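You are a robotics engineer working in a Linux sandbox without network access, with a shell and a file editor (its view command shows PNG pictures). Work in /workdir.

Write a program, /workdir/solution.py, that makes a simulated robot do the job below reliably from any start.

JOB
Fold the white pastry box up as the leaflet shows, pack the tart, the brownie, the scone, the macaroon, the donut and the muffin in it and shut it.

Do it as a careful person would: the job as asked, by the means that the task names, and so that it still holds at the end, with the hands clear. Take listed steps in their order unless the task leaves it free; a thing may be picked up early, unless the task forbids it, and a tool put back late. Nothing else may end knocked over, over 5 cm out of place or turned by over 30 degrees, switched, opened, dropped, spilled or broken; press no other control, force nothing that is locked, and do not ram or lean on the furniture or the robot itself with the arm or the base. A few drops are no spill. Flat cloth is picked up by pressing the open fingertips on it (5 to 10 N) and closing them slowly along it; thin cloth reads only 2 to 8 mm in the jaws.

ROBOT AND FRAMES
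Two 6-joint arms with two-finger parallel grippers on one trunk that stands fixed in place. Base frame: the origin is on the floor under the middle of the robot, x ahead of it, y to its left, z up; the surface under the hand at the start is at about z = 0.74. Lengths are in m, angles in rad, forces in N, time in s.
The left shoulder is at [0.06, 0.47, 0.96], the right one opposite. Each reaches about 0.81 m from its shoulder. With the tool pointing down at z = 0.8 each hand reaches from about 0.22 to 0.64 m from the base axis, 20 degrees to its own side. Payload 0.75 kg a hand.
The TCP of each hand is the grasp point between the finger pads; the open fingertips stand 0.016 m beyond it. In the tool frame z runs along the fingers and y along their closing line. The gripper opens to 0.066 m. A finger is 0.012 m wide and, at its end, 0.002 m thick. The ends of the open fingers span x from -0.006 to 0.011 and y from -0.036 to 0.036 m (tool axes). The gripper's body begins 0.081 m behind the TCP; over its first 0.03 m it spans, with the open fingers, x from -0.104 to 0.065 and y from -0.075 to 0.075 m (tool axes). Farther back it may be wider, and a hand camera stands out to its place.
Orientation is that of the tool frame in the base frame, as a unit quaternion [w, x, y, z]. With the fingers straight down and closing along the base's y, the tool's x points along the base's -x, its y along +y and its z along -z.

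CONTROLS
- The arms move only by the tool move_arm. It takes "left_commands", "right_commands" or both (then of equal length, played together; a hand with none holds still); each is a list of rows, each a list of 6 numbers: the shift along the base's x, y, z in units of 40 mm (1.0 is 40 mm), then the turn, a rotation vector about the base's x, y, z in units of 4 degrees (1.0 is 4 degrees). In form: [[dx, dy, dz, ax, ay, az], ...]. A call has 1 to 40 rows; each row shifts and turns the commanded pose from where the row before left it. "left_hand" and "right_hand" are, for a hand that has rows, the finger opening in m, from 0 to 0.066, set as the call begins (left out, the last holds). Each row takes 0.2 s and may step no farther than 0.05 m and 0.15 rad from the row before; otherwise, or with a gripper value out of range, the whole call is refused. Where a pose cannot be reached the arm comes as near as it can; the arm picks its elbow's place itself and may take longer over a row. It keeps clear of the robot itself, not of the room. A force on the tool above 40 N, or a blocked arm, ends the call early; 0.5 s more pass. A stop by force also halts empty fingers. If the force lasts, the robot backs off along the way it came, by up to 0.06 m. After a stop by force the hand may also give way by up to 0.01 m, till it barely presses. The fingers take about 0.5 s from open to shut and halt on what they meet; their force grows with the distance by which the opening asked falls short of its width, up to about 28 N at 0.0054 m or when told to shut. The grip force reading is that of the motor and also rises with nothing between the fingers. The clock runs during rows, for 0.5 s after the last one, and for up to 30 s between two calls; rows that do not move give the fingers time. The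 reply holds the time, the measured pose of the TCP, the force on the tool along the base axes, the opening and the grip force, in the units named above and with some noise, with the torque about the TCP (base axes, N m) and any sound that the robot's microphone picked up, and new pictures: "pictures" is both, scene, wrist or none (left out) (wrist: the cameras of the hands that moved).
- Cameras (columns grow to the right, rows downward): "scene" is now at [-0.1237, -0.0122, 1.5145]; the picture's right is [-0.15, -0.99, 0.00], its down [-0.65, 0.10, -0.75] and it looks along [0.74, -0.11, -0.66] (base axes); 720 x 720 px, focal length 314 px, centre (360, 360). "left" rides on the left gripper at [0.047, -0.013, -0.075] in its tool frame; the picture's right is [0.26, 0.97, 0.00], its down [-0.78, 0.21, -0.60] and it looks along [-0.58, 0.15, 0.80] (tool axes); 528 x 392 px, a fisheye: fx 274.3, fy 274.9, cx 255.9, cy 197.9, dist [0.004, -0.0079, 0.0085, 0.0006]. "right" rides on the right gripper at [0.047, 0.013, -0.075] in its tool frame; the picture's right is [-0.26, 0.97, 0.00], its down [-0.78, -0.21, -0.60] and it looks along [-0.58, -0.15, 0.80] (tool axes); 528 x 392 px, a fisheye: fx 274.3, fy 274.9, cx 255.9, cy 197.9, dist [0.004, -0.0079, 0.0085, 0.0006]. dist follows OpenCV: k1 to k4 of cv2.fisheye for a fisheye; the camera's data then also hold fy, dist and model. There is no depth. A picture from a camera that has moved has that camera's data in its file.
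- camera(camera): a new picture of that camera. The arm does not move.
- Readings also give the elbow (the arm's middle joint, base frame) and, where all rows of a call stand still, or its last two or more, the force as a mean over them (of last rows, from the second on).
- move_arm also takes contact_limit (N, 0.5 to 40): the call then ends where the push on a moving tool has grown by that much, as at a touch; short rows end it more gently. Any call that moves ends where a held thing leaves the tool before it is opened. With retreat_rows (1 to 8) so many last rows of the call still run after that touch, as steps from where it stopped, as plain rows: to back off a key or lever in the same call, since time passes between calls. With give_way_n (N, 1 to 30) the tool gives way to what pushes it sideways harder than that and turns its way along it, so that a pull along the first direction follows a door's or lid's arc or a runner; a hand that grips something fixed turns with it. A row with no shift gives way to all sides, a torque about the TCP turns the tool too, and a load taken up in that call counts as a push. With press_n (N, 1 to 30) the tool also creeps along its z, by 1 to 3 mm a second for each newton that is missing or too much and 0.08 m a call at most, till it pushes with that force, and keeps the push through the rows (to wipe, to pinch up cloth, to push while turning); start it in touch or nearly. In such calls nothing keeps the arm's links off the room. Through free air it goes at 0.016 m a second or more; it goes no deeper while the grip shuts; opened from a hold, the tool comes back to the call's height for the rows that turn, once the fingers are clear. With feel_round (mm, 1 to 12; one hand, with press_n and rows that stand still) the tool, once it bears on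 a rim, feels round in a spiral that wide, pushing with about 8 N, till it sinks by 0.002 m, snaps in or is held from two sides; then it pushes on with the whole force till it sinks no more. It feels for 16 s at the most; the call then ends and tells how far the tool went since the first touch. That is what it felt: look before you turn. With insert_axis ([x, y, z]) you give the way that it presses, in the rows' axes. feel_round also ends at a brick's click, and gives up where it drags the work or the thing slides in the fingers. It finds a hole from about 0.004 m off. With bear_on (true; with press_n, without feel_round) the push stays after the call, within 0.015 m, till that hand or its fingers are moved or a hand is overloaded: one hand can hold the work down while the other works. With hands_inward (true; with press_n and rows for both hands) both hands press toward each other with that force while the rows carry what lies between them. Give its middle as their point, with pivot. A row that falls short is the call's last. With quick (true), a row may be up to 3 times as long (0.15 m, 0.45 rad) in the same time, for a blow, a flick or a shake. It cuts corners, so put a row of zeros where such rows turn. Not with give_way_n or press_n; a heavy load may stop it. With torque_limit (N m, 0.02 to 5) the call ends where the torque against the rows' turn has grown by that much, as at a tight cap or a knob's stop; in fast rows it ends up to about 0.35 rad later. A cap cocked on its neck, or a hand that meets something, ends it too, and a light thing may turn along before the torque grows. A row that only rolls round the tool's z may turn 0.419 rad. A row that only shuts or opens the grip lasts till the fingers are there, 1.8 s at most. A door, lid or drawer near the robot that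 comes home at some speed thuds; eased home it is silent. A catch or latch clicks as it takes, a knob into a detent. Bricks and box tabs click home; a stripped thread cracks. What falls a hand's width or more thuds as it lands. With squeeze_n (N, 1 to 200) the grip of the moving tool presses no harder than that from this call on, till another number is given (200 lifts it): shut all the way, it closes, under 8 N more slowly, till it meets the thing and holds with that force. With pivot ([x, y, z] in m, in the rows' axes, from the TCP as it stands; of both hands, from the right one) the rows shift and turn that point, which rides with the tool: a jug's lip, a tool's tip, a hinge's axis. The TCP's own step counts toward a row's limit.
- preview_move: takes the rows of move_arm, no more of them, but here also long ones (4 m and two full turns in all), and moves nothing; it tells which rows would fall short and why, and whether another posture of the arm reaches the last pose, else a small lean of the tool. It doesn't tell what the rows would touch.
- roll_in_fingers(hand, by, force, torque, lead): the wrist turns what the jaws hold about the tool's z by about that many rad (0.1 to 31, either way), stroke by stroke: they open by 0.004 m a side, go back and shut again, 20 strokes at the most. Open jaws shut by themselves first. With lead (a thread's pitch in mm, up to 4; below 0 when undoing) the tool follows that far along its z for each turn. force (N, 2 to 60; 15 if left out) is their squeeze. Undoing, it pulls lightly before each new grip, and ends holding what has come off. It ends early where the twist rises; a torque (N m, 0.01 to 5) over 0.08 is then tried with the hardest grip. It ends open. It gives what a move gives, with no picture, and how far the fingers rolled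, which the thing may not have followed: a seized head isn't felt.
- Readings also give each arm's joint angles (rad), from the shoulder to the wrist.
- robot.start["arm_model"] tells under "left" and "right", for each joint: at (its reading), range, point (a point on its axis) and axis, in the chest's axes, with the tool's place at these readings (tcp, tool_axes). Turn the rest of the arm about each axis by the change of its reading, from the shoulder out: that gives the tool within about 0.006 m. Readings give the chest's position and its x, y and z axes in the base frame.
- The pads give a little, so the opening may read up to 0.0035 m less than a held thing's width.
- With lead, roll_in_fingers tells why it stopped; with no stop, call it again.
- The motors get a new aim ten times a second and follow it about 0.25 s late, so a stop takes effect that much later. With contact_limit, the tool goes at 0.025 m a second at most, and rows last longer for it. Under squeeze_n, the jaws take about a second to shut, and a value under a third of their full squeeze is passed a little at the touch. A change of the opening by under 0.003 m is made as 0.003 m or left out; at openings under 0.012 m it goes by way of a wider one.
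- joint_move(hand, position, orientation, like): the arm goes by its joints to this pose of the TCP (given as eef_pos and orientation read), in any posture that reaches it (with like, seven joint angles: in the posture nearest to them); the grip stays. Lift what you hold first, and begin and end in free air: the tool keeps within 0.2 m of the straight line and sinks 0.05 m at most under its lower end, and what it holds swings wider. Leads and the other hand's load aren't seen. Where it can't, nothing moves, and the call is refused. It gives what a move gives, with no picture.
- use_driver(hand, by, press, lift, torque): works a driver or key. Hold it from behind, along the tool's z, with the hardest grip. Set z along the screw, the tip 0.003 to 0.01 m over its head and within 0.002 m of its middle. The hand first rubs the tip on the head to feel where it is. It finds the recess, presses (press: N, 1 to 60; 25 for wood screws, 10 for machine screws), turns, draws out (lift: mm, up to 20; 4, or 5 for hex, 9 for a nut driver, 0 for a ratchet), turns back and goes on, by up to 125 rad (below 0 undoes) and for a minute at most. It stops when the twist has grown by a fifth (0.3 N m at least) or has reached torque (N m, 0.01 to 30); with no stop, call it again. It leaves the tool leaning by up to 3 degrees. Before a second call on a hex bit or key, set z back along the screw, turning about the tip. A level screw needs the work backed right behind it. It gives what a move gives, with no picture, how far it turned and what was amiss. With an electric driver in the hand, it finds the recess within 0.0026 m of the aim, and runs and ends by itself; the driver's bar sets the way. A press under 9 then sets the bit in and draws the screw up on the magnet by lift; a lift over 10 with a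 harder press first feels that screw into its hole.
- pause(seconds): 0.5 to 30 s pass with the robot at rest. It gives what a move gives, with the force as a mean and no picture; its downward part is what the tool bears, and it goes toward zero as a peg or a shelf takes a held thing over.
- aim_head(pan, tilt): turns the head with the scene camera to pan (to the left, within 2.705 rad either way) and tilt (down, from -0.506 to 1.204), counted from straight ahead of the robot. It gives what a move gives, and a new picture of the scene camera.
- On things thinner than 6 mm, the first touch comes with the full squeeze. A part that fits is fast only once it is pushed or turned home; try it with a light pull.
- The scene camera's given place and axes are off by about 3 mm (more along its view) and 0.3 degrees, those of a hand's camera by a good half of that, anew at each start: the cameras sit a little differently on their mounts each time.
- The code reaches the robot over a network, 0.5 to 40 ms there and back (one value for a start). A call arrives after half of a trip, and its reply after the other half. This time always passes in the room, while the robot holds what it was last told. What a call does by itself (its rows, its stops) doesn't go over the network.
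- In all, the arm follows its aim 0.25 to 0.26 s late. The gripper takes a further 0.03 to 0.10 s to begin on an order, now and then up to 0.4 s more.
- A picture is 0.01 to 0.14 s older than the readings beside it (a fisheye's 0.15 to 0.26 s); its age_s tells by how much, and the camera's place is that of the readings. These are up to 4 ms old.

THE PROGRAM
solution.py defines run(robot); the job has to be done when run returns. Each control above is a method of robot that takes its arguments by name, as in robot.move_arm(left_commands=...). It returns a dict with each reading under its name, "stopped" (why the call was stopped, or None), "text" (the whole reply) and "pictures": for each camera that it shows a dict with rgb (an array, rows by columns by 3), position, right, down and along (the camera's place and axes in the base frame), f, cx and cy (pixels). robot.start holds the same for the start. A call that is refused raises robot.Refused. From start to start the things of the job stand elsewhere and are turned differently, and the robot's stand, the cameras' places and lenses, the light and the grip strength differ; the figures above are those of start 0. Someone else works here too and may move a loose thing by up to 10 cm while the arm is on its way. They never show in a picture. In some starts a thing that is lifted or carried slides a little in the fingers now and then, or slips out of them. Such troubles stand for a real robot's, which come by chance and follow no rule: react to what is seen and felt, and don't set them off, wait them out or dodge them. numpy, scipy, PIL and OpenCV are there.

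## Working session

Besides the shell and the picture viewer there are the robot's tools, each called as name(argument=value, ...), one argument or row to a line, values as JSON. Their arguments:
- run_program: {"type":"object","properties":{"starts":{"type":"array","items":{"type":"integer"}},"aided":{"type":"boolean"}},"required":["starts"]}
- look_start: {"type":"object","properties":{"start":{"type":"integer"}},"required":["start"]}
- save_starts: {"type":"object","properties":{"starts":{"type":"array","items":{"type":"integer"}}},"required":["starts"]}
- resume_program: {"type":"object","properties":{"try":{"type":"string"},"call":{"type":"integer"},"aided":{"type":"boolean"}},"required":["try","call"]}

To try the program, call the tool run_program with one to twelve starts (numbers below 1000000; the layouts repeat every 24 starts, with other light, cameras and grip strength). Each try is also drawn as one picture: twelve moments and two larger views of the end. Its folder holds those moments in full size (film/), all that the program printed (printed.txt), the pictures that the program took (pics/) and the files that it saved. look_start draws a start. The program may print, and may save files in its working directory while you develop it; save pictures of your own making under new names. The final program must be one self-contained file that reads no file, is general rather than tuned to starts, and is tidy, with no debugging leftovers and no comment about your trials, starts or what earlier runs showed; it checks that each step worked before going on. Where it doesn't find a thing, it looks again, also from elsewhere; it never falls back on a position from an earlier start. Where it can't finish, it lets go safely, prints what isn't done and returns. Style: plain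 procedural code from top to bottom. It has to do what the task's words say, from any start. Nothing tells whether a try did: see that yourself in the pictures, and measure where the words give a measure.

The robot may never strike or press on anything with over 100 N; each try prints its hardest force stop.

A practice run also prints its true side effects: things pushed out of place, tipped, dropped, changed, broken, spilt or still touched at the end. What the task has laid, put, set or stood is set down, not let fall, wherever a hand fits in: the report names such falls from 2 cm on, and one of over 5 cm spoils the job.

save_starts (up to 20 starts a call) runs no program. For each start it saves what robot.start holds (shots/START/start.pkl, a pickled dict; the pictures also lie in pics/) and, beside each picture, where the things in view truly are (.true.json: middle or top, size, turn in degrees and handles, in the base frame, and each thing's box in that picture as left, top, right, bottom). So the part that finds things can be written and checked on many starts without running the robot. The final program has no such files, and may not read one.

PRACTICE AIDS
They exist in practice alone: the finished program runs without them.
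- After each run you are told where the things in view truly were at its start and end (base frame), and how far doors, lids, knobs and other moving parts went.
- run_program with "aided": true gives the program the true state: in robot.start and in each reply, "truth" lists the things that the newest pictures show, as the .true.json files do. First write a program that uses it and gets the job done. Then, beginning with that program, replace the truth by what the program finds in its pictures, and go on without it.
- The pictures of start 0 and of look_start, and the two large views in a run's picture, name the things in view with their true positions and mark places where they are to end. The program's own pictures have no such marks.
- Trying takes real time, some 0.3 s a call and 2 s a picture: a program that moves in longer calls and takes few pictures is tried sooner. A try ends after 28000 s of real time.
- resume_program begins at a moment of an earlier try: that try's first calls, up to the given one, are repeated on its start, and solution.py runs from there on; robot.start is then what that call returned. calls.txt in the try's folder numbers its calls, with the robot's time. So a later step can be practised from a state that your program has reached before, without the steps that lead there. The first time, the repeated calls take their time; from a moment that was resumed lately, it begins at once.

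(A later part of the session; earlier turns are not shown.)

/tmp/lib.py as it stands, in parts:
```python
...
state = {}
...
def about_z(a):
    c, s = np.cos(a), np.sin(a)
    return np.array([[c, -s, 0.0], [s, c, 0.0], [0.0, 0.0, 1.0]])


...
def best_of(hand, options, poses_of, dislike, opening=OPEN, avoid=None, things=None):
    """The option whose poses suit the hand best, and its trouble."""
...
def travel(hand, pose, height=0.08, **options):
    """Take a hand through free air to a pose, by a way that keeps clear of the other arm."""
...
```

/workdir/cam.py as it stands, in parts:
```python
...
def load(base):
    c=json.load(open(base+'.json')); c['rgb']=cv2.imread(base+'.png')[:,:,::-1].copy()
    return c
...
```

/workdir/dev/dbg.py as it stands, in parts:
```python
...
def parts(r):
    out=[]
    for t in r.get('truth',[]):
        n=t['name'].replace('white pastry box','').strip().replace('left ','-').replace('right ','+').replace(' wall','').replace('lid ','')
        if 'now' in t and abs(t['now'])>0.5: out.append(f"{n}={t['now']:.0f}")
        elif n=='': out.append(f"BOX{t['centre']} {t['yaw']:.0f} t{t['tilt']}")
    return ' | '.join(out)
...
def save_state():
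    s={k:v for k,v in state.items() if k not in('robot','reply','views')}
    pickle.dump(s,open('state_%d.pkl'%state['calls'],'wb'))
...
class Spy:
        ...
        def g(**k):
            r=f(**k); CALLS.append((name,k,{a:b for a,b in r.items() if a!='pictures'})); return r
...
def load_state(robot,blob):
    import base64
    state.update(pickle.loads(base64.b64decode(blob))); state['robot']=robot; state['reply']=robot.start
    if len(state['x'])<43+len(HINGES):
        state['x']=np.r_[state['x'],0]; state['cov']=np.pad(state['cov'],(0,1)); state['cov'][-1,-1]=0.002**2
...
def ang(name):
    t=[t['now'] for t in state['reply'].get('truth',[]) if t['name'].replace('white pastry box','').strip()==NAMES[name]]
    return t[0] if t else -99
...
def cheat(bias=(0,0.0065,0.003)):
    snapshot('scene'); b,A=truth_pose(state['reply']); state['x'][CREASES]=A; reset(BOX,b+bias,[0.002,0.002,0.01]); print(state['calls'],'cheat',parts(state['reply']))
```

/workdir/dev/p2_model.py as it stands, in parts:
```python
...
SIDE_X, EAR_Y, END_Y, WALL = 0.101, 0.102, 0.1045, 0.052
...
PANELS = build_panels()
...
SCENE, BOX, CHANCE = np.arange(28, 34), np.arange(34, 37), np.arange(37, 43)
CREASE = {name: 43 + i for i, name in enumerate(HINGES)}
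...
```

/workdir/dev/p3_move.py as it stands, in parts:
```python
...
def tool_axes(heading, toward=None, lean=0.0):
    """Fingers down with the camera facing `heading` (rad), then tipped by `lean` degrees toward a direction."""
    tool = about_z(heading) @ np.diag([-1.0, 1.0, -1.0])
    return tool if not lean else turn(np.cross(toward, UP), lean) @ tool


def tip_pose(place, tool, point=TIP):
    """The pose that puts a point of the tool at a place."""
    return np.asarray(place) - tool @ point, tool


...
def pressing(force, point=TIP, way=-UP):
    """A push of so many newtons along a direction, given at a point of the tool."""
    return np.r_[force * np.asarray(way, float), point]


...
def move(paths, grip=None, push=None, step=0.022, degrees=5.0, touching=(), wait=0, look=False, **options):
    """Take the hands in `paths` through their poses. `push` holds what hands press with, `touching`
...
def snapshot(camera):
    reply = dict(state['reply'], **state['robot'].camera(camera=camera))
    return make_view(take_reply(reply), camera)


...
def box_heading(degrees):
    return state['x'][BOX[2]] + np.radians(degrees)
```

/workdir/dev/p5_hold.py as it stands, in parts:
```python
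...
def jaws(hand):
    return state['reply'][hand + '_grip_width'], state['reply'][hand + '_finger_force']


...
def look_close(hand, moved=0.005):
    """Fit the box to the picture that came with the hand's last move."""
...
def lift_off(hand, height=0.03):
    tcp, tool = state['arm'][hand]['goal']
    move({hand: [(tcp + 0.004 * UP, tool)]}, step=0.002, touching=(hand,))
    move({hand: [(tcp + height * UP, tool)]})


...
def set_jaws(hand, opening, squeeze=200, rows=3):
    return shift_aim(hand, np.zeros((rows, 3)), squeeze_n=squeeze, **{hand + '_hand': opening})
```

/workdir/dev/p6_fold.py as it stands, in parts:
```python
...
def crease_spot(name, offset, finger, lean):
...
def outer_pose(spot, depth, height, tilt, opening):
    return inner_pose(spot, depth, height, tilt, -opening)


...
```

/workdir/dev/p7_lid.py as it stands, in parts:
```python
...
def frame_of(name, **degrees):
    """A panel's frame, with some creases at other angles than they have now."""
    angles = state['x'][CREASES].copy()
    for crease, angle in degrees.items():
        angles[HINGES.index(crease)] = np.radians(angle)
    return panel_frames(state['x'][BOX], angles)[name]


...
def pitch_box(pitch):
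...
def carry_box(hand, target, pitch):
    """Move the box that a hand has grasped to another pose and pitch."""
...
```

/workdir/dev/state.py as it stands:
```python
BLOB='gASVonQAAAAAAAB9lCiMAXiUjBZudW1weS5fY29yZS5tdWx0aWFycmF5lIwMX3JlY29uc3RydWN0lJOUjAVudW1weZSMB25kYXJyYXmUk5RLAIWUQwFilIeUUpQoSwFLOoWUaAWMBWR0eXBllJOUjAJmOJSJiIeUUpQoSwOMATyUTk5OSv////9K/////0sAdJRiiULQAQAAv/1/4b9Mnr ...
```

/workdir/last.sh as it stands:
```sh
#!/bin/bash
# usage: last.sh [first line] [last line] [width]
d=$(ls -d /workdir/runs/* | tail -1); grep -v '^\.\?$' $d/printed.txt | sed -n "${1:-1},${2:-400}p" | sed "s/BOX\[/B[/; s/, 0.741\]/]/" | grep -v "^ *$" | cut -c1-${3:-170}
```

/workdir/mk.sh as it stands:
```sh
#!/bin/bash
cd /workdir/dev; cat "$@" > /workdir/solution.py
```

```bash
cd /workdir && cat dev/p7_lid.py dev/dbg.py dev/e23.py dev/e17.py dev/e21.py dev/e18.py; cat mke.sh st.sh l2.sh wv.sh
```

```text
# ---------------------------------------------------------------- the lid

def frame_of(name, **degrees):
    """A panel's frame, with some creases at other angles than they have now."""
    angles = state['x'][CREASES].copy()
    for crease, angle in degrees.items():
        angles[HINGES.index(crease)] = np.radians(angle)
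    return panel_frames(state['x'][BOX], angles)[name]


def grasp_pose(frame, point, way, flip):
    """The jaws hold a panel by its faces; `point` is the TCP and `way` the fingers' direction on the flat blank."""
    rotation, shift = frame
    along, across = rotation @ unit([*way, 0]), flip * rotation[:, 2]
    return rotation @ np.array(point) + shift, np.column_stack([np.cross(across, along), across, along])


def front_grasp(offset, flip, lean, pitch=0, height=0.036):
    way = np.sin(np.radians(lean)), np.cos(np.radians(lean))
    return grasp_pose(frame_of('front', floor=pitch), (offset, -END_Y - height, 0.0023), way, flip)


def pitch_box(pitch):
    option, trouble = best_of('right', product((0.0, -0.03, -0.06), (1, -1), range(-40, 41, 10)),
                              lambda *o: [front_grasp(*o, p) for p in (0, pitch)],
                              lambda offset, flip, lean: (offset / 0.15) ** 2 + (lean / 60) ** 2, 0.01)
    print('pitch',option,trouble)
    travel('right', front_grasp(*option, 0, 0.085), grip={'right': 0.03}, squeeze_n=200, look=True)
    look_close('right')
    move({'right': [front_grasp(*option)]}, step=0.01)
    set_jaws('right', 0.0, 200, 4)
    print('  grasp',jaws('right'))
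    return option


def carry_box(hand, target, pitch):
    """Move the box that a hand has grasped to another pose and pitch."""
    rotation, shift = frame_of('floor')
    tcp, tool = state['arm'][hand]['goal']
    held = (rotation.T @ (tcp - shift), rotation.T @ tool)
    moved = np.r_[BOX, CREASE['floor']]
    start, poses = state['x'][moved].copy(), []
    for share in np.linspace(0.1, 1, 10):
        state['x'][moved] = start + share * (np.r_[target, np.radians(pitch)] - start)
        rotation, shift = frame_of('floor')
        poses.append((rotation @ held[0] + shift, rotation @ held[1]))
    move({hand: poses}, touching=(hand,), wait=1)
    reset([CREASE['floor']], np.radians(pitch), 0.05 if pitch else 0.002)


def wing_grasp(name, flip, angle, back=0.0):
    side = PANELS[name][2][0]
    return grasp_pose(frame_of(name, **{name: angle}), (side * (LID_X + 0.031), 0.342 + back, 0.0), (0, -1), flip)


def spin_wing(name, most=125):
    option, trouble = best_of('left', [(1,), (-1,)], lambda flip: [wing_grasp(name, flip, angle) for angle in (0, 45, 90, most)],
                              lambda flip: 0.0, 0.01)
    print('wing',name,option,trouble)
    travel('left', wing_grasp(name, *option, 0, 0.06), height=0.2, grip={'left': 0.05}, squeeze_n=200, look=True)
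    loosen([CREASE['floor'], CREASE['back']], 0.03)
    look_close('left', 0.01)
    move({'left': [wing_grasp(name, *option, 0)]}, step=0.01)
    set_jaws('left', 0.0, 200, 4)
    print('  grasp',jaws('left'))
    move({'left': [wing_grasp(name, *option, angle) for angle in np.linspace(0, most, 17)[1:]]}, degrees=8.2, touching=('left',), wait=1, look=True)
    print('  end',jaws('left'),parts(state['reply'])); snapshot('scene'); print(parts(state['reply']))
    move({'left': [wing_grasp(name, *option, angle) for angle in np.linspace(most, 70, 8)[1:]]}, degrees=8.2, touching=('left',))
    set_jaws('left', 0.025)
    move({'left': [wing_grasp(name, *option, 70, 0.1)]})
    state['x'][CREASE[name]] = np.radians(68)


def flap_grasp(flip, angle, back=0.0):
    return grasp_pose(frame_of('flap', flap=angle), (0.0, 0.402 + back, 0.0), (0, -1), flip)


def swing_flap(most=135):
    option, trouble = best_of('left', [(1,), (-1,)], lambda flip: [flap_grasp(flip, angle) for angle in (0, 45, 90, most)],
                              lambda flip: 0.0, 0.01)
    print('flap',option,trouble)
    travel('left', flap_grasp(*option, 0, 0.04), height=0.2, grip={'left': 0.05}, squeeze_n=200, look=True)
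    loosen([CREASE['floor'], CREASE['back']], 0.03)
    look_close('left', 0.01)
    move({'left': [flap_grasp(*option, 0)]}, step=0.01)
    set_jaws('left', 0.0, 200, 4)
    print('  grasp',jaws('left'))
    move({'left': [flap_grasp(*option, angle) for angle in np.linspace(0, most, 24)[1:]]}, degrees=8.2, touching=('left',), wait=1, look=True)
    print('  end',jaws('left'),parts(state['reply'])); snapshot('scene'); print(parts(state['reply']))
    move({'left': [flap_grasp(*option, angle) for angle in np.linspace(most, 75, 10)[1:]]}, degrees=8.2, touching=('left',))
    set_jaws('left', 0.025)
    move({'left': [flap_grasp(*option, 75, 0.05)]})
    state['x'][CREASE['flap']] = np.radians(75)


FLATTEN = ((0.051, 5, 0.06), (0.053, 11, 0.054), (0.055, 17, 0.049), (0.057, 22, 0.044), (0.058, 25, 0.038), (0.058, 23, 0.031),
           (0.058, 19, 0.025), (0.057, 15, 0.021))


def flatten(name):
    """Pin the lid with one fingertip and fold a wing or the flap flat onto it with the other."""
    def poses(*option):
        return [inner_pose(crease_spot(name, *option), depth, 0.0, tilt, opening) for depth, tilt, opening in FLATTEN[::2]]

    option, trouble = best_of('left', product((0.0, 0.02, -0.02), (1, -1), (0, 10, -10, 20, -20)), poses,
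                              lambda offset, finger, lean: (offset / 0.1) ** 2 + (lean / 30) ** 2, 0.04)
    print('flatten',name,option,trouble)
    travel('left', inner_pose(crease_spot(name, *option), 0.028, 0.06, 3, OPEN), grip={'left': OPEN}, squeeze_n=200, look=True)
    look_close('left')
    spot = crease_spot(name, *option)
    move({'left': [inner_pose(spot, 0.028, 0.015, 3, OPEN), inner_pose(spot, 0.05, 0.008, 3, OPEN)]}, step=0.01)
    pin('left', spot, 0.05, 0.0, 3, OPEN, 20, wait=1)
    print(rep('left',spot,'pin'))
    for depth, tilt, opening in FLATTEN:
        pin('left', spot, depth, 0.0, tilt, opening, 20, grip={'left': opening}, wait=1, look=True)
        print(rep('left',spot,''),state['reply']['left_ft_force'])
    for depth, tilt, opening in FLATTEN[-3::-3]:
        pin('left', spot, depth - 0.006, 0.0, tilt, opening, 6, grip={'left': opening}, look=True)
    move({'left': [inner_pose(spot, 0.044, 0.07, 0, OPEN)]}, grip={'left': OPEN}, look=True)
    print(rep('left',spot,''))
    state['x'][CREASE[name]] = np.radians(95)


def upended(pose, degrees):
    """A pose turned with the tray about the back crease, the front going up."""
    swing, crease = turn(box_way(-1, 0), degrees), box_point(0, END_Y, CARD)
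    return crease + swing @ (pose[0] - crease), swing @ pose[1]


def raise_back(most=92):
    """Crease the back wall: the tray is stood on its back while the lid stays on the table."""
    option, trouble = best_of('left', product((0.0, -0.02, 0.02), (1, -1), range(-30, 31, 10)),
                              lambda *o: [upended(front_grasp(*o), angle) for angle in (0, 30, 60, most)],
                              lambda offset, flip, lean: (offset / 0.06) ** 2 + (lean / 50) ** 2, 0.01)
    print('raise',option,trouble)
    travel('left', front_grasp(*option, 0, 0.085), grip={'left': 0.03}, squeeze_n=200, look=True)
    look_close('left')
    pose = front_grasp(*option)
    move({'left': [pose]}, step=0.01)
    set_jaws('left', 0.0, 200, 4)
    print('  grasp',jaws('left'))
    move({'left': [upended(pose, angle) for angle in np.linspace(0, most, 20)[1:]]}, touching=('left',), wait=10, look=True)
    print('  end',jaws('left'),parts(state['reply'])); snapshot('scene'); print(parts(state['reply']))
    move({'left': [upended(pose, angle) for angle in np.linspace(most, 0, 20)[1:]]}, touching=('left',))
    set_jaws('left', 0.03)
    move({'left': [front_grasp(*option, 0, 0.085)]})
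    state['x'][CREASE['back']] = np.radians(40)
import pickle, time
np.set_printoptions(linewidth=200, precision=1, suppress=True)
LOG = []
def parts(r):
    out=[]
    for t in r.get('truth',[]):
        n=t['name'].replace('white pastry box','').strip().replace('left ','-').replace('right ','+').replace(' wall','').replace('lid ','')
        if 'now' in t and abs(t['now'])>0.5: out.append(f"{n}={t['now']:.0f}")
        elif n=='': out.append(f"BOX{t['centre']} {t['yaw']:.0f} t{t['tilt']}")
    return ' | '.join(out)
_take=take_reply
def take_reply(reply):
    _take(reply); state['calls']=state.get('calls',0)+1
    if reply.get('pictures'): LOG.append((state['calls'],state.get('tag',''),reply,state['x'].copy(),state['cov'].copy()))
    extra=[l for l in reply['text'].split('\n') if l and not l.startswith(('left_','right_','chest','head','time','left joints','right joints','stops so far','taken'))]
    if extra: print('  !!',state['calls'],[e[:150] for e in extra])
    return reply
def say(tag,hand,point=TIP):
    a=state['arm'][hand]; p,R=pose_now(hand); g=a['goal']; r=state['reply']
    print(state['calls'],tag,hand[0],'tip',in_box(p+R@point)*1000,'err',(p+R@point-g[0]-g[1]@point)@about_z(state['x'][BOX[2]])*1000,np.degrees(rotvec(R@g[1].T)),'F',np.array(r[hand+'_ft_force']).round(),'w%.1f/%.0f'%(r[hand+'_grip_width']*1000,r[hand+'_finger_force']),parts(r) if r.get('pictures') else '')
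def dump():
    pickle.dump((LOG,state['mount']),open('log.pkl','wb'))
def save_state():
    s={k:v for k,v in state.items() if k not in('robot','reply','views')}
    pickle.dump(s,open('state_%d.pkl'%state['calls'],'wb'))
def view_pose(hand,target,heading,lean,height):
    way=np.array([np.cos(heading),np.sin(heading),0]); tool=tool_axes(heading,way,lean)
    down=np.radians(26+lean)
    cam=np.array([target[0],target[1],TABLE+height])-way*height*np.tan(down)
    return cam-tool@state['mount'][hand][0],tool
def setup(robot):
    start_estimate(); start_arms(robot); state['calls']=0
    V={c:make_view(robot.start,c) for c in robot.start['pictures']}
    state['mount']={h:find_mount(V[h]) for h in HANDS}
    pose,sc=find_blank(V['scene']); reset(BOX,pose,[0.02,0.02,0.05])
    fit_view(V['scene'],(4,3,2,2)); accept(V['scene'])
    fit_view(V['left'],(12,8,5,3,2),rough_aim(V['left'])); accept(V['left'])
    for h in HANDS: fix_aim(h)
    for hand,looks in (('left',((0,0.1,-60,-10,0.26),(0,-0.05,-100,15,0.2),(0,0.05,0,-20,0.2),(0.0,0.2,20,0,0.2))),('right',((0,-0.08,80,15,0.24),(0,-0.1,40,25,0.19),(0,-0.13,110,25,0.17)))):
        for k,(x,y,hd,lean,ht) in enumerate(looks):
            move({hand:[view_pose(hand,box_point(x,y),np.radians(hd),lean,ht)]},look=True)
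            v=make_view(state['reply'],hand)
            f=fit_view(v,(12,8,5,3,2),rough_aim(v) if k==0 else None); accept(v); say('cal %d %.2f'%f,hand)
        print(hand,state['x'][ARM[hand]]*1000,state['x'][BOX]*1000,state['arm'][hand]['trim'].T.ravel()*1000)
CALLS=[]
class Spy:
    def __init__(s,robot): s.r=robot; s.start=robot.start
    def __getattr__(s,name):
        f=getattr(s.r,name)
        def g(**k):
            r=f(**k); CALLS.append((name,k,{a:b for a,b in r.items() if a!='pictures'})); return r
        return g
def dump_calls():
    pickle.dump(CALLS,open('calls.pkl','wb'))
def heights(h):
    p,R=pose_now(h); w=state['reply'][h+'_grip_width']
    return np.array([in_box(p+R@[x,s*w/2,0.016])[2] for s in (1,-1) for x in (-0.001,0.009)])*1000
TRUE_NAMES={'left side':'side-','right side':'side+','left front ear':'front ear-','right front ear':'front ear+','left back ear':'back ear-','right back ear':'back ear+','front wall':'front','wall top':'top','inner wall':'inner','back wall':'back','lid':'lid','left lid wing':'wing-','right lid wing':'wing+','lid flap':'flap'}
def true_box(r):
    T={t['name'].replace('white pastry box','').strip():t for t in r.get('truth',[])}
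    if '' not in T: return None
    b=np.r_[T['']['centre'][:2],np.radians(T['']['yaw'])]
    return b
def follow_truth():
    r=state['reply']; b=true_box(r)
    if b is None: return
    if 'bias' not in state: state['bias']=state['x'][BOX]-b
    state['x'][BOX]=b+state['bias']
    for t in r['truth']:
        n=TRUE_NAMES.get(t['name'].replace('white pastry box','').strip())
        if n: state['x'][CREASE[n]]=np.radians(t['now'])
def load_state(robot,blob):
    import base64
    state.update(pickle.loads(base64.b64decode(blob))); state['robot']=robot; state['reply']=robot.start
    if len(state['x'])<43+len(HINGES):
        state['x']=np.r_[state['x'],0]; state['cov']=np.pad(state['cov'],(0,1)); state['cov'][-1,-1]=0.002**2
def peek(tag=''):
    v=snapshot('scene'); print(state['calls'],tag,parts(state['reply'])); follow_truth(); return v
NAMES={v:k for k,v in TRUE_NAMES.items()}
def ang(name):
    t=[t['now'] for t in state['reply'].get('truth',[]) if t['name'].replace('white pastry box','').strip()==NAMES[name]]
    return t[0] if t else -99
def rep(hand,spot,t):
    h=tip_heights(hand,spot)*1000; w,f=jaws(hand)
    tilt=np.degrees(np.arcsin((h[1]-h[0])/1000/max(w,0.003)).clip(-2,2))
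    return '%s(D%.1f z%.1f/%.1f w%.1f f%.0f%s)'%(t,tip_depth(hand,spot)*1000,h[0],h[1],w*1000,f,' A=%.1f'%ang(spot['name']) if state['reply'].get('pictures') else '')
MIDS={'floor':(0,0),'front':(0,-0.1305),'top':(0,-0.159),'inner':(0,-0.187),'back':(0,0.1305),'lid':(0,0.2575),'flap':(0,0.3805)}
for _s,_t in ((1,'+'),(-1,'-')): MIDS.update({'side'+_t:(_s*0.127,0),'front ear'+_t:(_s*0.127,-0.1315),'back ear'+_t:(_s*0.127,0.131),'wing'+_t:(_s*0.119,0.2575)})
def follow_truth():
    r=state['reply']; b=true_box(r); seen={}
    for t in r.get('truth',[]):
        k=t['name'].replace('white pastry box','').strip(); n='floor' if k=='' else TRUE_NAMES.get(k)
        if n: seen[n]=t['centre']
        if n and n!='floor': state['x'][CREASE[n]]=np.radians(t['now'])
    if b is None: return
    def res(p):
        fr=panel_frames(p,state['x'][CREASES])
        return np.r_[np.concatenate([(fr[n][0]@[*MIDS[n],0]+fr[n][1]-c)[:2] for n,c in seen.items()]),(p[2]-b[2])*0.1]
    b=least_squares(res,b,loss='soft_l1',f_scale=0.001).x
    if 'bias' not in state: state['bias']=state['x'][BOX]-b
    state['x'][BOX]=b+state['bias']
def peek2():
    snapshot('scene'); return state['reply']

def truth_pose(r):
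    b=true_box(r); seen={}; A=state['x'][CREASES].copy()
    for t in r.get('truth',[]):
        k=t['name'].replace('white pastry box','').strip(); n='floor' if k=='' else TRUE_NAMES.get(k)
        if n: seen[n]=t['centre']
        if n and n!='floor': A[HINGES.index(n)]=np.radians(t['now'])
    if b is None: return None,A
    def res(p):
        fr=panel_frames(p,A)
        return np.r_[np.concatenate([(fr[n][0]@[*MIDS[n],0]+fr[n][1]-c)[:2] for n,c in seen.items()]),(p[2]-b[2])*0.1]
    return least_squares(res,b,loss='soft_l1',f_scale=0.001).x,A
def truth_error():
    b,A=truth_pose(state['reply'])
    return None if b is None else (state['x'][BOX]-b)*1000
def see(tag='',moved=0.01):
    v=snapshot('scene'); state['x'][CREASES]=truth_pose(state['reply'])[1]
    loosen(BOX,[moved,moved,4*moved]); f=fit_view(v,(8,5,3,2,2)); accept(v)
    print(state['calls'],tag,parts(state['reply']),'fit %d %.2f'%f,truth_error())
def shift(hand,target):
    target=np.array(target)
    for k in range(3):
        d=np.r_[target[:2]-state['x'][BOX[:2]],0.1*(target[2]-state['x'][BOX[2]])]
        if np.abs(d).max()<0.012: break
        hold(hand,plan_hold(hand,[(0,0),(0,0.03)])[0],10); slide_box(hand,target); lift_off(hand,0.07); see()

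def resync():
    for h in HANDS:
        state['arm'][h]['trim'][:]=0; state['arm'][h]['doubt']=np.tile(np.diag([0.004 ** 2, 0.002 ** 2]), (6, 1, 1)); state['arm'][h]['doubt'][1, 1, 1] = 0.004 ** 2
        forget_aim(h); fix_aim(h)
        g=state['arm'][h]['goal']
        for d in (0.02,0.005,0.02): move({h:[(g[0]+d*UP+[d/2,0,0],g[1])]})

def cheat(bias=(0,0.0065,0.003)):
    snapshot('scene'); b,A=truth_pose(state['reply']); state['x'][CREASES]=A; reset(BOX,b+bias,[0.002,0.002,0.01]); print(state['calls'],'cheat',parts(state['reply']))
def push_pose(back,lid,y,heading,lean,off=0.002):
    rotation,shift=frame_of('lid',back=back,lid=lid)
    return tip_pose(rotation@[0,y,-off]+shift,tool_axes(box_heading(heading),box_way(0,-1),lean))
def run(robot):
    load_state(robot,BLOB); cheat()
    travel('right',rest_pose('right'),height=0.12)
    raise_back(); cheat(); save_state()
    travel("left",rest_pose("left"),height=0.28); option=pitch_box(0)
    path=[(b,0,85-(b-45)*0.6) for b in range(45,91,5)]+[(90,l,58-l*0.6) for l in range(5,91,5)]
    travel('left',push_pose(30,0,0.40,-90,85,0.02),height=0.27,grip={'left':0.0})
    move({'left':[push_pose(30,0,0.32,-90,85,0.02)]})
    save_state()
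    for i in range(0,len(path),2):
        b,l,lean=path[i]
        move({'left':[push_pose(b,l,0.32,-90,lean)]},touching=('left',),step=0.01,look=True)
        snapshot('scene'); print(b,l,parts(state['reply']))
        if l==55: set_jaws('right',0.02); lift_off('right',0.03); move({'right':[(state['arm']['right']['goal'][0]+[0,-0.1,0.03],state['arm']['right']['goal'][1])]}); save_state()
    move({'left':[push_pose(90,90,0.32,-90,4)]},push={'left':pressing(12)},wait=4,look=True); print(parts(state['reply']))
    lift_off('left',0.1); snapshot('scene'); print(parts(state['reply']))
    print(' '*3500)
def run(robot):
    load_state(robot,BLOB)
    for name in ('side+','side-'):
        print(fold_side('left',name)); look_over(); save_state()
    for name in ('back ear-','front ear-','back ear+','front ear+'):
        fold_ear('left',name); look_over(); save_state()
    dump()
    print(' '*3500)
def run(robot):
    load_state(robot,BLOB)
    for name in ('side+','side-'): state['x'][CREASE[name]]=np.radians(90)
    for name in ('back ear-','front ear-','back ear+','front ear+'): state['x'][CREASE[name]]=np.radians(-41)
    for name in ('back ear-','front ear-','back ear+','front ear+'):
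        fold_ear('left',name); look_over()
    save_state()
    lift_off('right',0.07); shift('left',(0.41,0.22,0.0)); save_state()
    tip_front(); see(); save_state()
    raise_front(); see(); save_state()
    lift_off('left',0.07); travel('right',rest_pose('right'),height=0.12)
    hook_front(); see(); save_state()
    shift('left',(0.41,0.155,0.0)); save_state()
    roll_front(); see(); save_state()
    print(' '*3500)
def fine():
    return ' '.join('%s=%.1f'%(n,ang(n)) for n in ('front','top','inner'))
def run(robot):
    load_state(robot,BLOB)
    spot = crease_spot('front', -0.012, 1, -30)
    def show(): print(in_box(tip_now('right',inner_tip(spot,-jaws('right')[0])))*1000,jaws('right'),state['reply']['right_ft_force'],fine())
    for n in (7,14,200):
        move({'right':[outer_pose(spot,-0.009,0.02,0,0.024)]},grip={'right':0.024},squeeze_n=200,step=0.004,look=True); look_close('right'); spot = crease_spot('front', -0.012, 1, -30)
        move({'right':[outer_pose(spot,-0.0012,0.02,0,0.007)]},grip={'right':0.0},squeeze_n=n,wait=7,touching=('right',),look=True); show()
        move({'right':[outer_pose(spot,-0.0012,0.008,0,0.007)]},push={'right':pressing(min(2*n,30))},step=0.002,wait=3,look=True); show()
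        move({'right':[outer_pose(spot,-0.0012,in_box(tip_now('right'))[2]-0.003,0,0.007)]},wait=2,touching=('right',),look=True); show()
    set_jaws('right',0.03)
    print(state['sounds']); see(); save_state()
    print(' '*3500)
#!/bin/bash
./mk.sh $(cd dev; ls p[0-9]_*.py) dbg.py state.py "$@"
#!/bin/bash
# st.sh run_dir call -> dev/state.py
python - "$1" "$2" <<'P'
import sys,base64,glob
f=glob.glob(f'/workdir/runs/{sys.argv[1]}*/state_{sys.argv[2]}.pkl')[0]
open('/workdir/dev/state.py','w').write('BLOB=%r\n'%base64.b64encode(open(f,'rb').read()).decode())
print(f)
P
#!/bin/bash
./last.sh ${1:-1} ${2:-400} 900 | sed -E 's/\| [-+]?(side|front ear|back ear|front|inner|wall top)=[0-9]+ //g' | cut -c1-${3:-200}
#!/bin/bash
# wv.sh run cols scale names...
d=$(ls -d /workdir/runs/$1* | head -1); c=$2; s=$3; shift 3
python - "$d" "$c" "$s" "$@" <<'P'
import sys,glob
sys.path.insert(0,'/workdir')
from montage import mont
d=sys.argv[1]
fs=[f for n in sys.argv[4:] for f in sorted(glob.glob(f'{d}/pics/{n}*.png'))]
mont(fs,'/workdir/pics/m.png',int(sys.argv[2]),scale=float(sys.argv[3]))
P
```

```bash
cd /workdir && cat runs/065_start5/printed.txt | cut -c1-400 | head -60; ls runs/065_start5 runs/065_start5/pics | head -60; cat runs/065_start5/calls.txt | tail -40 | cut -c1-200
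```

```text
372 cheat BOX[0.4, 0.135, 0.741] 0 t0 | +wing=86 | wall top=87 | -front ear=90 | inner=92 | front=90 | +back ear=78 | flap=99
raise (0.0, 1, 10) 0.16176518169436377
   look 81 0.63 step [-1.8  2.9  1.5] vs truth [-1.6  9.6  4.5]
  grasp (0.0054, 31.6)
  !! 377 ['stopped in row 19 (left hand): the force on the tool passed its limit at 41 N (the readings are from after the stop); the commanded pose is now the me']
  end (0.0111, 30.8) BOX[0.4, 0.247, 0.882] -1 t72 | inner=101 | front=90 | wall top=80 | -front ear=90 | -side=89 | +side=89 | -back ear=80 | +back ear=80
BOX[0.4, 0.247, 0.882] -1 t72 | inner=101 | front=90 | wall top=80 | -front ear=90 | -side=89 | +side=89 | -back ear=80 | +back ear=80
  !! 379 ['stopped in row 4 (left hand): the force on the tool passed its limit at 46 N (the readings are from after the stop); the commanded pose is now the mea']
382 cheat BOX[0.398, 0.184, 0.741] -2 t0 | wall top=53 | inner=61 | front=52 | -front ear=87 | +side=89 | -side=89 | +back ear=78 | -back ear=78
pitch (0.0, 1, 0) 0.13388463247009405
   look 63 0.59 step [-0.   4.3  6.6] vs truth [-0.3 10.5 12.8]
  grasp (0.0, 21.6)
  !! 387 ['left hand out of reach, approached as far as the arm can: row 25 (row 25: joint 5 at its end (1 is at the shoulder); short by 0.006 m and 0.035 rad)']
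45 0 BOX[0.402, 0.213, 0.741] -1 t0 | wall top=56 | front=43 | inner=60 | flap=85 | -front ear=84 | +front ear=84 | lid=30 | -wing=94 | +wing=86
55 0 BOX[0.402, 0.211, 0.741] -1 t0 | wall top=55 | front=46 | inner=60 | flap=79 | -front ear=84 | +front ear=84 | lid=41 | -wing=94
65 0 BOX[0.402, 0.211, 0.741] -1 t0 | wall top=55 | front=46 | inner=60 | flap=75 | -front ear=84 | +front ear=84 | lid=49 | -wing=94
75 0 BOX[0.402, 0.211, 0.741] -1 t0 | wall top=55 | front=46 | inner=60 | flap=70 | -front ear=84 | +front ear=84 | lid=56 | -wing=94
85 0 BOX[0.402, 0.211, 0.741] -1 t0 | wall top=55 | front=46 | inner=60 | flap=66 | -front ear=84 | +front ear=84 | lid=62 | -wing=94
90 5 BOX[0.401, 0.211, 0.741] -1 t0 | wall top=55 | front=46 | inner=60 | flap=63 | -front ear=84 | +front ear=84 | lid=70 | -wing=94
90 15 BOX[0.401, 0.211, 0.741] -1 t0 | wall top=55 | front=46 | inner=60 | -front ear=84 | +front ear=84 | -side=87 | +side=87 | -back ear=78
90 25 BOX[0.401, 0.211, 0.741] -1 t0 | wall top=55 | front=46 | inner=60 | -front ear=84 | +front ear=84 | -side=87 | +side=87 | -back ear=78
90 35 BOX[0.401, 0.211, 0.741] -1 t0 | wall top=55 | front=45 | inner=60 | -front ear=84 | +front ear=84 | -side=87 | +side=87 | -back ear=78
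90 45 BOX[0.401, 0.211, 0.741] -1 t0 | wall top=55 | front=45 | inner=60 | -front ear=84 | +front ear=84 | -side=87 | +side=87 | -back ear=78
90 55 BOX[0.401, 0.211, 0.741] -1 t0 | wall top=55 | front=45 | inner=60 | -front ear=84 | +front ear=84 | -side=87 | +side=87 | -back ear=78
90 65 BOX[0.402, 0.22, 0.741] -1 t0 | inner=60 | wall top=55 | front=43 | -front ear=84 | +front ear=84 | -side=87 | +side=87 | -back ear=78 | +back ear=78
90 75 BOX[0.402, 0.22, 0.741] -1 t0 | inner=60 | wall top=55 | front=43 | -front ear=84 | +front ear=84 | -side=87 | +side=87 | -back ear=78 | +back ear=78
90 85 BOX[0.402, 0.22, 0.741] -1 t0 | inner=60 | wall top=55 | front=43 | -front ear=84 | +front ear=84 | -side=87 | +side=87 | -back ear=78 | +back ear=78
BOX[0.402, 0.22, 0.741] -1 t0 | inner=60 | front=43 | wall top=55 | -front ear=84 | +front ear=84 | -side=87 | +side=87 | -back ear=78 | +back ear=78
BOX[0.402, 0.22, 0.741] -1 t0 | inner=60 | wall top=55 | front=42 | -front ear=84 | +front ear=84 | -side=87 | +side=87 | -back ear=78 | +back ear=78
                                                                                                                                                                                                                                                                                                                                                                                                                
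runs/065_start5:
calls.txt
film
film.png
pics
printed.txt
solution.py
state_382.pkl
state_388.pkl
state_414.pkl

runs/065_start5/pics:
436_scene.json
436_scene.png
437_scene.json
437_scene.png
439_left.json
439_left.png
442_left.json
442_left.png
443_scene.json
443_scene.png
447_scene.json
447_scene.png
449_right.json
449_right.png
454_left.json
454_left.png
455_scene.json
455_scene.png
456_left.json
456_left.png
457_scene.json
457_scene.png
458_left.json
458_left.png
459_scene.json
459_scene.png
460_left.json
460_left.png
461_scene.json
461_scene.png
462_left.json
462_left.png
463_scene.json
463_scene.png
464_left.json
464_left.png
465_scene.json
465_scene.png
466_left.json
466_left.png
467_scene.json
467_scene.png
468_left.json
468_left.png
469_scene.json
469_scene.png
470_left.json
470_left.png
385 664.9 s move_arm
386 666.4 s move_arm
387 672.1 s move_arm
388 674.9 s move_arm
389 677.2 s move_arm
390 677.2 s camera
391 678.8 s move_arm
392 678.8 s camera
393 680.3 s move_arm
394 680.3 s camera
395 681.9 s move_arm
396 681.9 s camera
397 683.4 s move_arm
398 683.4 s camera
399 685.0 s move_arm
400 685.0 s camera
401 686.3 s move_arm
402 686.3 s camera
403 687.7 s move_arm
404 687.7 s camera
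405 689.0 s move_arm
406 689.1 s camera
407 690.4 s move_arm
408 690.4 s camera
409 691.9 s move_arm
410 691.9 s camera
411 693.2 s move_arm
412 694.1 s move_arm
413 695.0 s move_arm
414 696.6 s move_arm
415 697.9 s move_arm
416 697.9 s camera
417 699.3 s move_arm
418 699.3 s camera
419 700.6 s move_arm
420 700.6 s camera
421 702.4 s move_arm
422 703.3 s move_arm
423 704.8 s move_arm
424 704.8 s camera
```

View /workdir/start0/pics/000_scene.png

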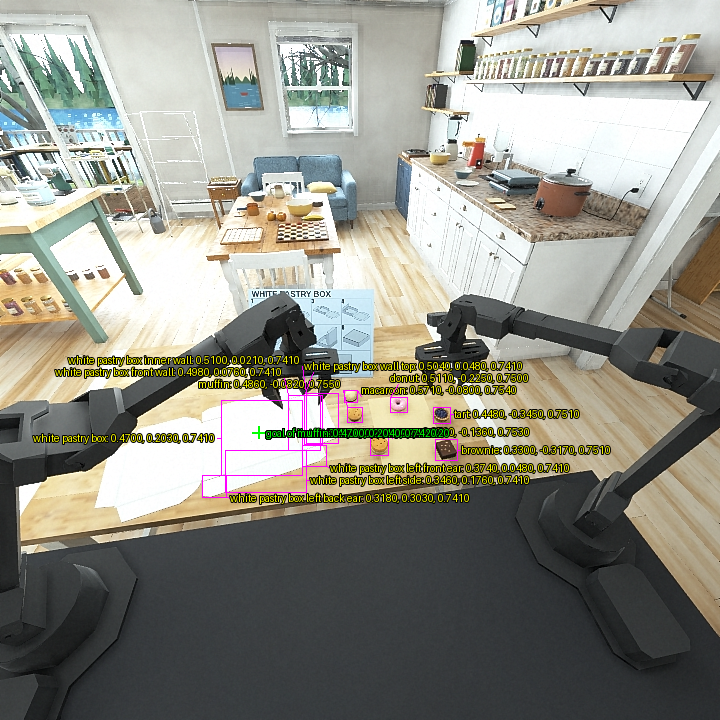

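```bash
cd /workdir && python - <<'E'
from PIL import Image
ims=[Image.open(f'runs/065_start5/pics/{n}_scene.png').crop((130,250,430,520)).resize((600,540)) for n in ('436','443','447')]
m=Image.new('RGB',(1800,540))
for i,im in enumerate(ims): m.paste(im,(600*i,0))
m.save('pics/m.png')
E
```

```text
(no output)
```

View /workdir/pics/m.png

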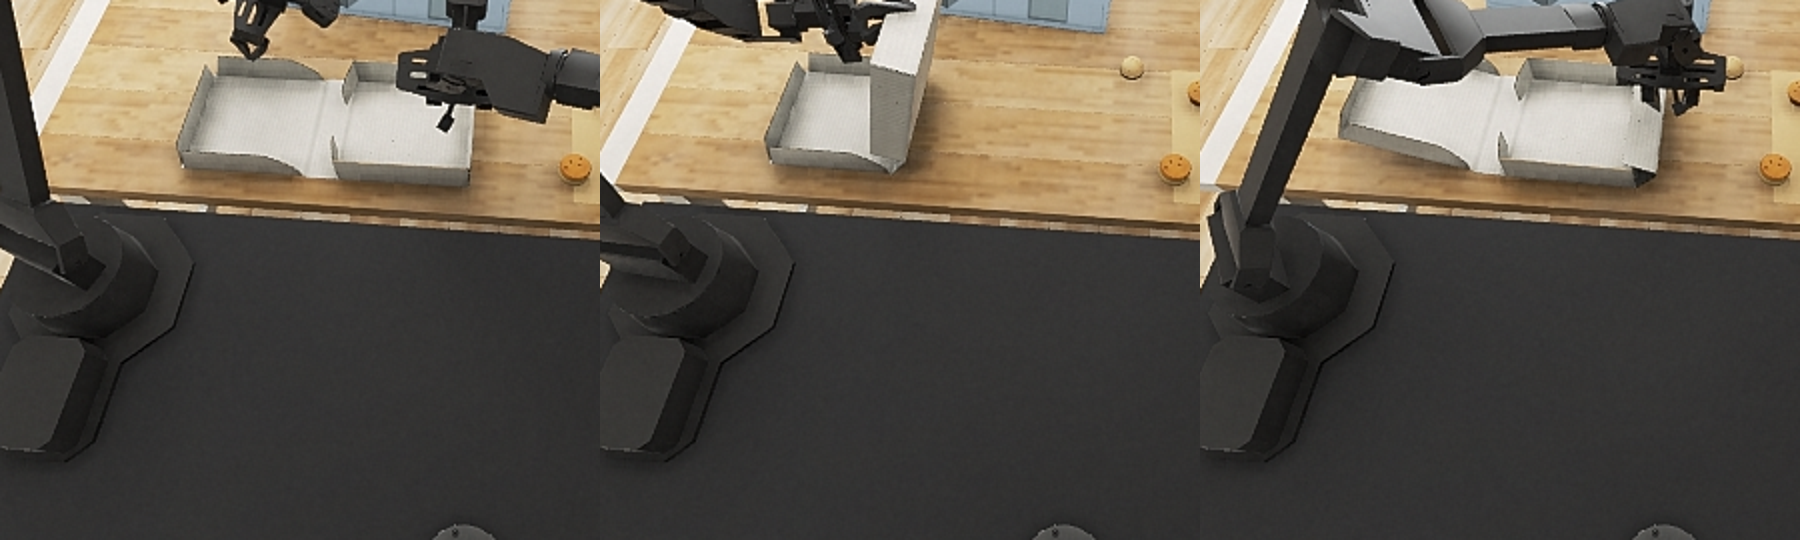

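```bash
cd /workdir
python - <<'E'
import json
d=json.load(open('shots/5/pics/'+[f for f in __import__('os').listdir('shots/5/pics') if 'scene.true' in f][0]))
for k,v in d.items():
    if k!='things': print(k,str(v)[:600])
for t in d['things'][:]:
    if 'box' in t['name'] and ('front wall' in t['name'] or t['name']=='white pastry box') or 'muffin' in t['name']: print(t)
E
```

```text
time_s 0.0
{'name': 'white pastry box', 'centre': [0.415, 0.226, 0.741], 'size': [0.202, 0.209, 0.002], 'yaw': -4.0, 'tilt': 0, 'foot_top_z': [0.74, 0.742], 'box': [270, 284, 344, 339]}
{'name': 'muffin', 'centre': [0.493, -0.182, 0.755], 'size': [0.048, 0.046, 0.03], 'yaw': 65.0, 'tilt': 0, 'foot_top_z': [0.74, 0.77], 'box': [424, 290, 438, 303]}
{'name': 'white pastry box front wall', 'centre': [0.406, 0.095, 0.741], 'moves': 'turns', 'axis': [-1.0, 0.07, 0.0], 'pivot': [0.408, 0.121, 0.741], 'now': -0.0, 'shut_open': [90.0, 0.0], 'box': [334, 290, 359, 342]}
```

```bash
cd /workdir && python - <<'E'
from PIL import Image
import glob
f=sorted(glob.glob('runs/*/pics/*leaf*'))+sorted(glob.glob('pics/*leaf*'))
print(f)
E
ls pics | head -80
```

```text
[]
grip.png
m.png
m1.png
m2.png
top0.png
top1.png
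```

```bash
cd /workdir && cat >> dev/p7_lid.py <<'E'


EAR_PINCH = ((0.034, 0.044), (0.0, 0.046), (-0.014, 0.04), (-0.024, 0.03), (-0.03, 0.018), (-0.034, 0.003))


def ear_pinch_pose(name, finger, lean, beyond, opening, height=0.03):
    side = PANELS[name][0]
    spot = crease_spot(side, (EAR_Y + beyond) * PANELS[name][2][1] * PANELS[side][2][0], finger, lean)
    return outer_pose(spot, -0.001 - min(opening / 8, 0.003), height, 0, opening)


def pinch_ear(hand, name):
    """Press an ear flat against its side wall, so that it stays inside the box's end."""
    option, trouble = best_of(hand, product((1, -1), range(-20, 21, 10)),
                              lambda *o: [ear_pinch_pose(name, *o, *step) for step in EAR_PINCH],
                              lambda finger, lean: (lean / 30) ** 2, 0.04)
    print('pinch',name,option,trouble)
    travel(hand, ear_pinch_pose(name, *option, *EAR_PINCH[0], 0.075), grip={hand: EAR_PINCH[0][1]}, squeeze_n=200, look=True)
    look_close(hand)
    for beyond, opening in EAR_PINCH:
        move({hand: [ear_pinch_pose(name, *option, beyond, opening)]}, grip={hand: opening}, touching=(hand,), step=0.01, look=True)
        print('  ',beyond,jaws(hand),ang(name),ang(PANELS[name][0]))
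    set_jaws(hand, 0.0, 200, 4)
    print('  ',jaws(hand))
    for beyond, opening in EAR_PINCH[-3:0:-1]:
        move({hand: [ear_pinch_pose(name, *option, beyond, opening)]}, grip={hand: opening}, touching=(hand,), step=0.01)
    move({hand: [ear_pinch_pose(name, *option, 0.02, 0.046), ear_pinch_pose(name, *option, 0.02, 0.046, 0.075)]}, look=True)
    print('  ',ang(name),ang(PANELS[name][0]))
    state['x'][CREASE[name]] = np.radians(92)
E
cat > dev/e24.py <<'E'
def run(robot):
    load_state(robot,BLOB); cheat()
    option=pitch_box(0)
    for name in ('back ear-','back ear+'): pinch_ear('left',name)
    cheat(); save_state()
    print(' '*3500)
E
./mke.sh e24.py
```

```text
(no output)
```

resume_program(
  try="063_start5",
  call=371,
  aided=true,
)

```text
start 5: the program ran to its end; ended at 666 s after 29 calls; force stops 0; side effects: tart box front is still touched; tart box inner is still touched; picture: runs/066_start5/film.png
truly, at the start (base frame, m): white pastry box middle [0.415, 0.226, 0.741], turned -4.0 degrees; tart middle [0.314, -0.241, 0.751], turned -155.0 degrees; white pastry box inside top [0.415, 0.227, 0.742], turned -4.0 degrees; brownie middle [0.333, -0.323, 0.751], turned -35.0 degrees; scone middle [0.337, -0.135, 0.753], turned -80.0 degrees; macaroon middle [0.547, -0.065, 0.754], turned -7.0 degrees; donut middle [0.428, -0.306, 0.75], turned 150.0 degrees; muffin middle [0.493, -0.182, 0.755], turned 65.0 degrees; white pastry box left front ear middle [0.28, 0.103, 0.741], turned to -0.0 degrees (shut 90.0, open 0.0); white pastry box front wall middle [0.406, 0.095, 0.741], turned to -0.0 degrees (shut 90.0, open 0.0); white pastry box wall top middle [0.405, 0.067, 0.741], turned to -0.0 degrees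 (shut 90.0, open 0.0); white pastry box inner wall middle [0.403, 0.039, 0.741], turned to -0.0 degrees (shut 90.0, open 0.0); white pastry box left side middle [0.288, 0.234, 0.741], turned to 0.0 degrees (shut 90.0, open 0.0); white pastry box right front ear middle [0.533, 0.086, 0.741], turned to -0.0 degrees (shut 90.0, open 0.0); white pastry box right side middle [0.542, 0.217, 0.741], turned to 0.0 degrees (shut 90.0, open 0.0); white pastry box left back ear middle [0.298, 0.364, 0.741], turned to 0.0 degrees (shut 90.0, open 0.0)
truly, at the end (base frame, m): white pastry box middle [0.403, 0.131, 0.741], turned -1.0 degrees; tart middle [0.314, -0.241, 0.751], turned -155.0 degrees; white pastry box inside top [0.403, 0.132, 0.742], turned -1.0 degrees; brownie middle [0.333, -0.323, 0.751], turned -35.0 degrees; scone middle [0.337, -0.135, 0.753], turned -80.0 degrees; macaroon middle [0.547, -0.065, 0.754], turned -7.0 degrees; donut middle [0.428, -0.306, 0.75], turned 150.0 degrees; muffin middle [0.493, -0.182, 0.755], turned 65.0 degrees; white pastry box left front ear middle [0.33, 0.029, 0.767], turned to 89.6 degrees (shut 90.0, open 0.0); white pastry box inner wall middle [0.402, 0.031, 0.768], turned to 92.1 degrees (shut 90.0, open 0.0); white pastry box front wall middle [0.402, 0.026, 0.767], turned to 89.6 degrees (shut 90.0, open 0.0); white pastry box wall top middle [0.402, 0.028, 0.793], turned to 88.4 degrees (shut 90.0, open 0.0); white pastry box right back ear middle [0.477, 0.23, 0.766], turned to 94.8 degrees (shut 90.0, open 0.0); white pastry box left side middle [0.302, 0.132, 0.767], turned to 90.1 degrees (shut 90.0, open 0.0); white pastry box back wall middle [0.405, 0.262, 0.741], turned to -0.0 degrees (shut 90.0, open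 0.0); white pastry box right front ear middle [0.473, 0.028, 0.766], turned to 89.6 degrees (shut 90.0, open 0.0)
truly, parts that move: white pastry box left front ear turns from 90 (shut) to 0 (open) degrees: -0 at the start, -0 to 89.6 on the way, 89.6 at the end; white pastry box front wall turns from 90 (shut) to 0 (open) degrees: -0 at the start, -0 to 89.6 on the way, 89.6 at the end; white pastry box wall top turns from 90 (shut) to 0 (open) degrees: -0 at the start, -0 to 88.4 on the way, 88.4 at the end; white pastry box inner wall turns from 90 (shut) to 0 (open) degrees: -0 at the start, -0 to 92.2 on the way, 92.1 at the end; white pastry box left side turns from 90 (shut) to 0 (open) degrees: 0 at the start, 0 to 90.6 on the way, 90.1 at the end; white pastry box right front ear turns from 90 (shut) to 0 (open) degrees: -0 at the start, -0 to 89.6 on the way, 89.6 at the end; white pastry box right side turns from 90 (shut) to 0 (open) degrees: 0 at the start, 0 to 91.2 on the way, 91.2 at the end; white pastry box left back ear turns from 90 (shut) to 0 (open) degrees: 0 at the start, 0 to 172 on the way, 94.9 at the end
```

```bash
cd /workdir && ./last.sh | cut -c1-260
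```

```text
372 cheat B[0.4, 0.135] 0 t0 | +wing=86 | wall top=87 | -front ear=90 | inner=92 | front=90 | +back ear=78 | flap=99
pitch (-0.06, 1, 20) 0.40101688656907225
   look 77 0.83 step [-0.   0.4  8.3] vs truth [ 0.   6.9 11.3]
  grasp (0.0054, 30.9)
pinch back ear- (-1, 0) 0.0
   look 122 0.80 step [ 0.5 -1.2  3.1] vs truth [ 0.9  7.4 12. ]
   0.034 (0.044, 0.0) 77.4 90.4
   0.0 (0.047, 0.1) 106.7 90.4
   -0.014 (0.04, 0.2) 125.4 90.4
   -0.024 (0.03, 0.1) 145.1 90.5
   -0.03 (0.0181, 0.3) 162.8 90.6
   -0.034 (0.0059, 28.9) 172.0 90.4
   (0.0059, 28.7)
   94.9 90.1
pinch back ear+ (1, 0) 0.0
   look 135 0.75 step [  0.   -1.9 -17.7] vs truth [-0.7  6.7  6.5]
   0.034 (0.0429, 0.1) 77.6 -99
   0.0 (0.0462, 0.3) 106.9 90.8
   -0.014 (0.0402, 0.1) 126.9 90.8
   -0.024 (0.03, 0.2) 145.0 90.8
   -0.03 (0.0181, 0.0) 161.9 90.9
   -0.034 (0.0062, 28.3) 172.0 91.2
   (0.0062, 28.7)
   94.8 -99
400 cheat B[0.403, 0.131] -1 t0 | -front ear=90 | inner=92 | front=90 | wall top=88 | +back ear=95 | -side=90 | +front ear=90
```

```bash
cd /workdir && ./st.sh 066 400
cat >> dev/p7_lid.py <<'E'


def push_pose(heading, back, lid, y=0.32, retreat=0.0):
    """The shut fingertips bear on the outside of the lid."""
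    rotation, shift = frame_of('lid', floor=0, back=back, lid=lid)
    way = about_z(box_heading(heading))[:, 0]
    tool = tool_axes(box_heading(heading), way, np.interp(back + lid, (45, 110, 180), (65, 50, 25)))
    return tip_pose(rotation @ [0, y, -0.002] + shift - retreat * tool[:, 2], tool)


def raise_back():
    """The right hand tips the box till the left one gets under the lid, which then stands the back wall up."""
    path = [(back, 0) for back in range(25, 91, 5)] + [(90, 5), (90, 10), (90, 15)]
    option, trouble = best_of('left', product(range(-90, -29, 15)), lambda heading: [push_pose(heading, *step) for step in path[::3]],
                              lambda heading: ((heading + 90) / 90) ** 2, 0.0)
    print('raise',option,trouble)
    carry_box('right', state['x'][BOX].copy(), 20)
    travel('left', push_pose(*option, *path[0], retreat=0.1), height=0.2, grip={'left': 0.0})
    move({'left': [push_pose(*option, *path[0])]})
    carry_box('right', state['x'][BOX].copy(), 0)
    snapshot('scene'); print(parts(state['reply']))
    for k in range(0,len(path),4):
        move({'left': [push_pose(*option, *step) for step in path[k:k+4]]}, touching=('left',), wait=1, look=True); print(path[k:k+4][-1],parts(state['reply']))
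    snapshot('scene'); print(parts(state['reply']))
    move({'left': [push_pose(*option, *step) for step in path[:1:-1]] + [push_pose(*option, *path[1], retreat=0.07)]}, touching=('left',))
    state['x'][CREASE['back']] = np.radians(40)
    return option
E
python - <<'E'
import re
s=open('/workdir/dev/p7_lid.py').read()
a=s.index('def upended'); b=s.index('EAR_PINCH = ')
s=s[:a]+s[b:]
open('/workdir/dev/p7_lid.py','w').write(s)
E
cat > dev/e25.py <<'E'
def show(t=''):
    a=parts(state['reply']); snapshot('scene'); print(state['calls'],t,' | '.join(sorted(set(a.split(' | '))|set(parts(state['reply']).split(' | ')))))
def run(robot):
    load_state(robot,BLOB)
    option=raise_back(); show(); save_state()
    move({'left':[push_pose(*option,30,0)]})
    move({'left':[push_pose(*option,b,0) for b in range(35,91,5)]+[push_pose(*option,90,l) for l in range(5,31,5)]},touching=('left',),look=True); show()
    set_jaws('right',0.02); g=state['arm']['right']['goal']
    move({'right':[(g[0]+[0,0,0.04],g[1]),(g[0]+[0,-0.12,0.05],g[1])]}); save_state()
    for l in range(40,91,10):
        move({'left':[push_pose(*option,90,l)]},touching=('left',),step=0.01,look=True); show(l)
    move({'left':[push_pose(*option,90,90)]},push={'left':pressing(12)},wait=4,look=True); show('press')
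    lift_off('left',0.12); show('off')
    print(' '*3500)
E
./mke.sh e25.py
```

```text
/workdir/runs/066_start5/state_400.pkl
```

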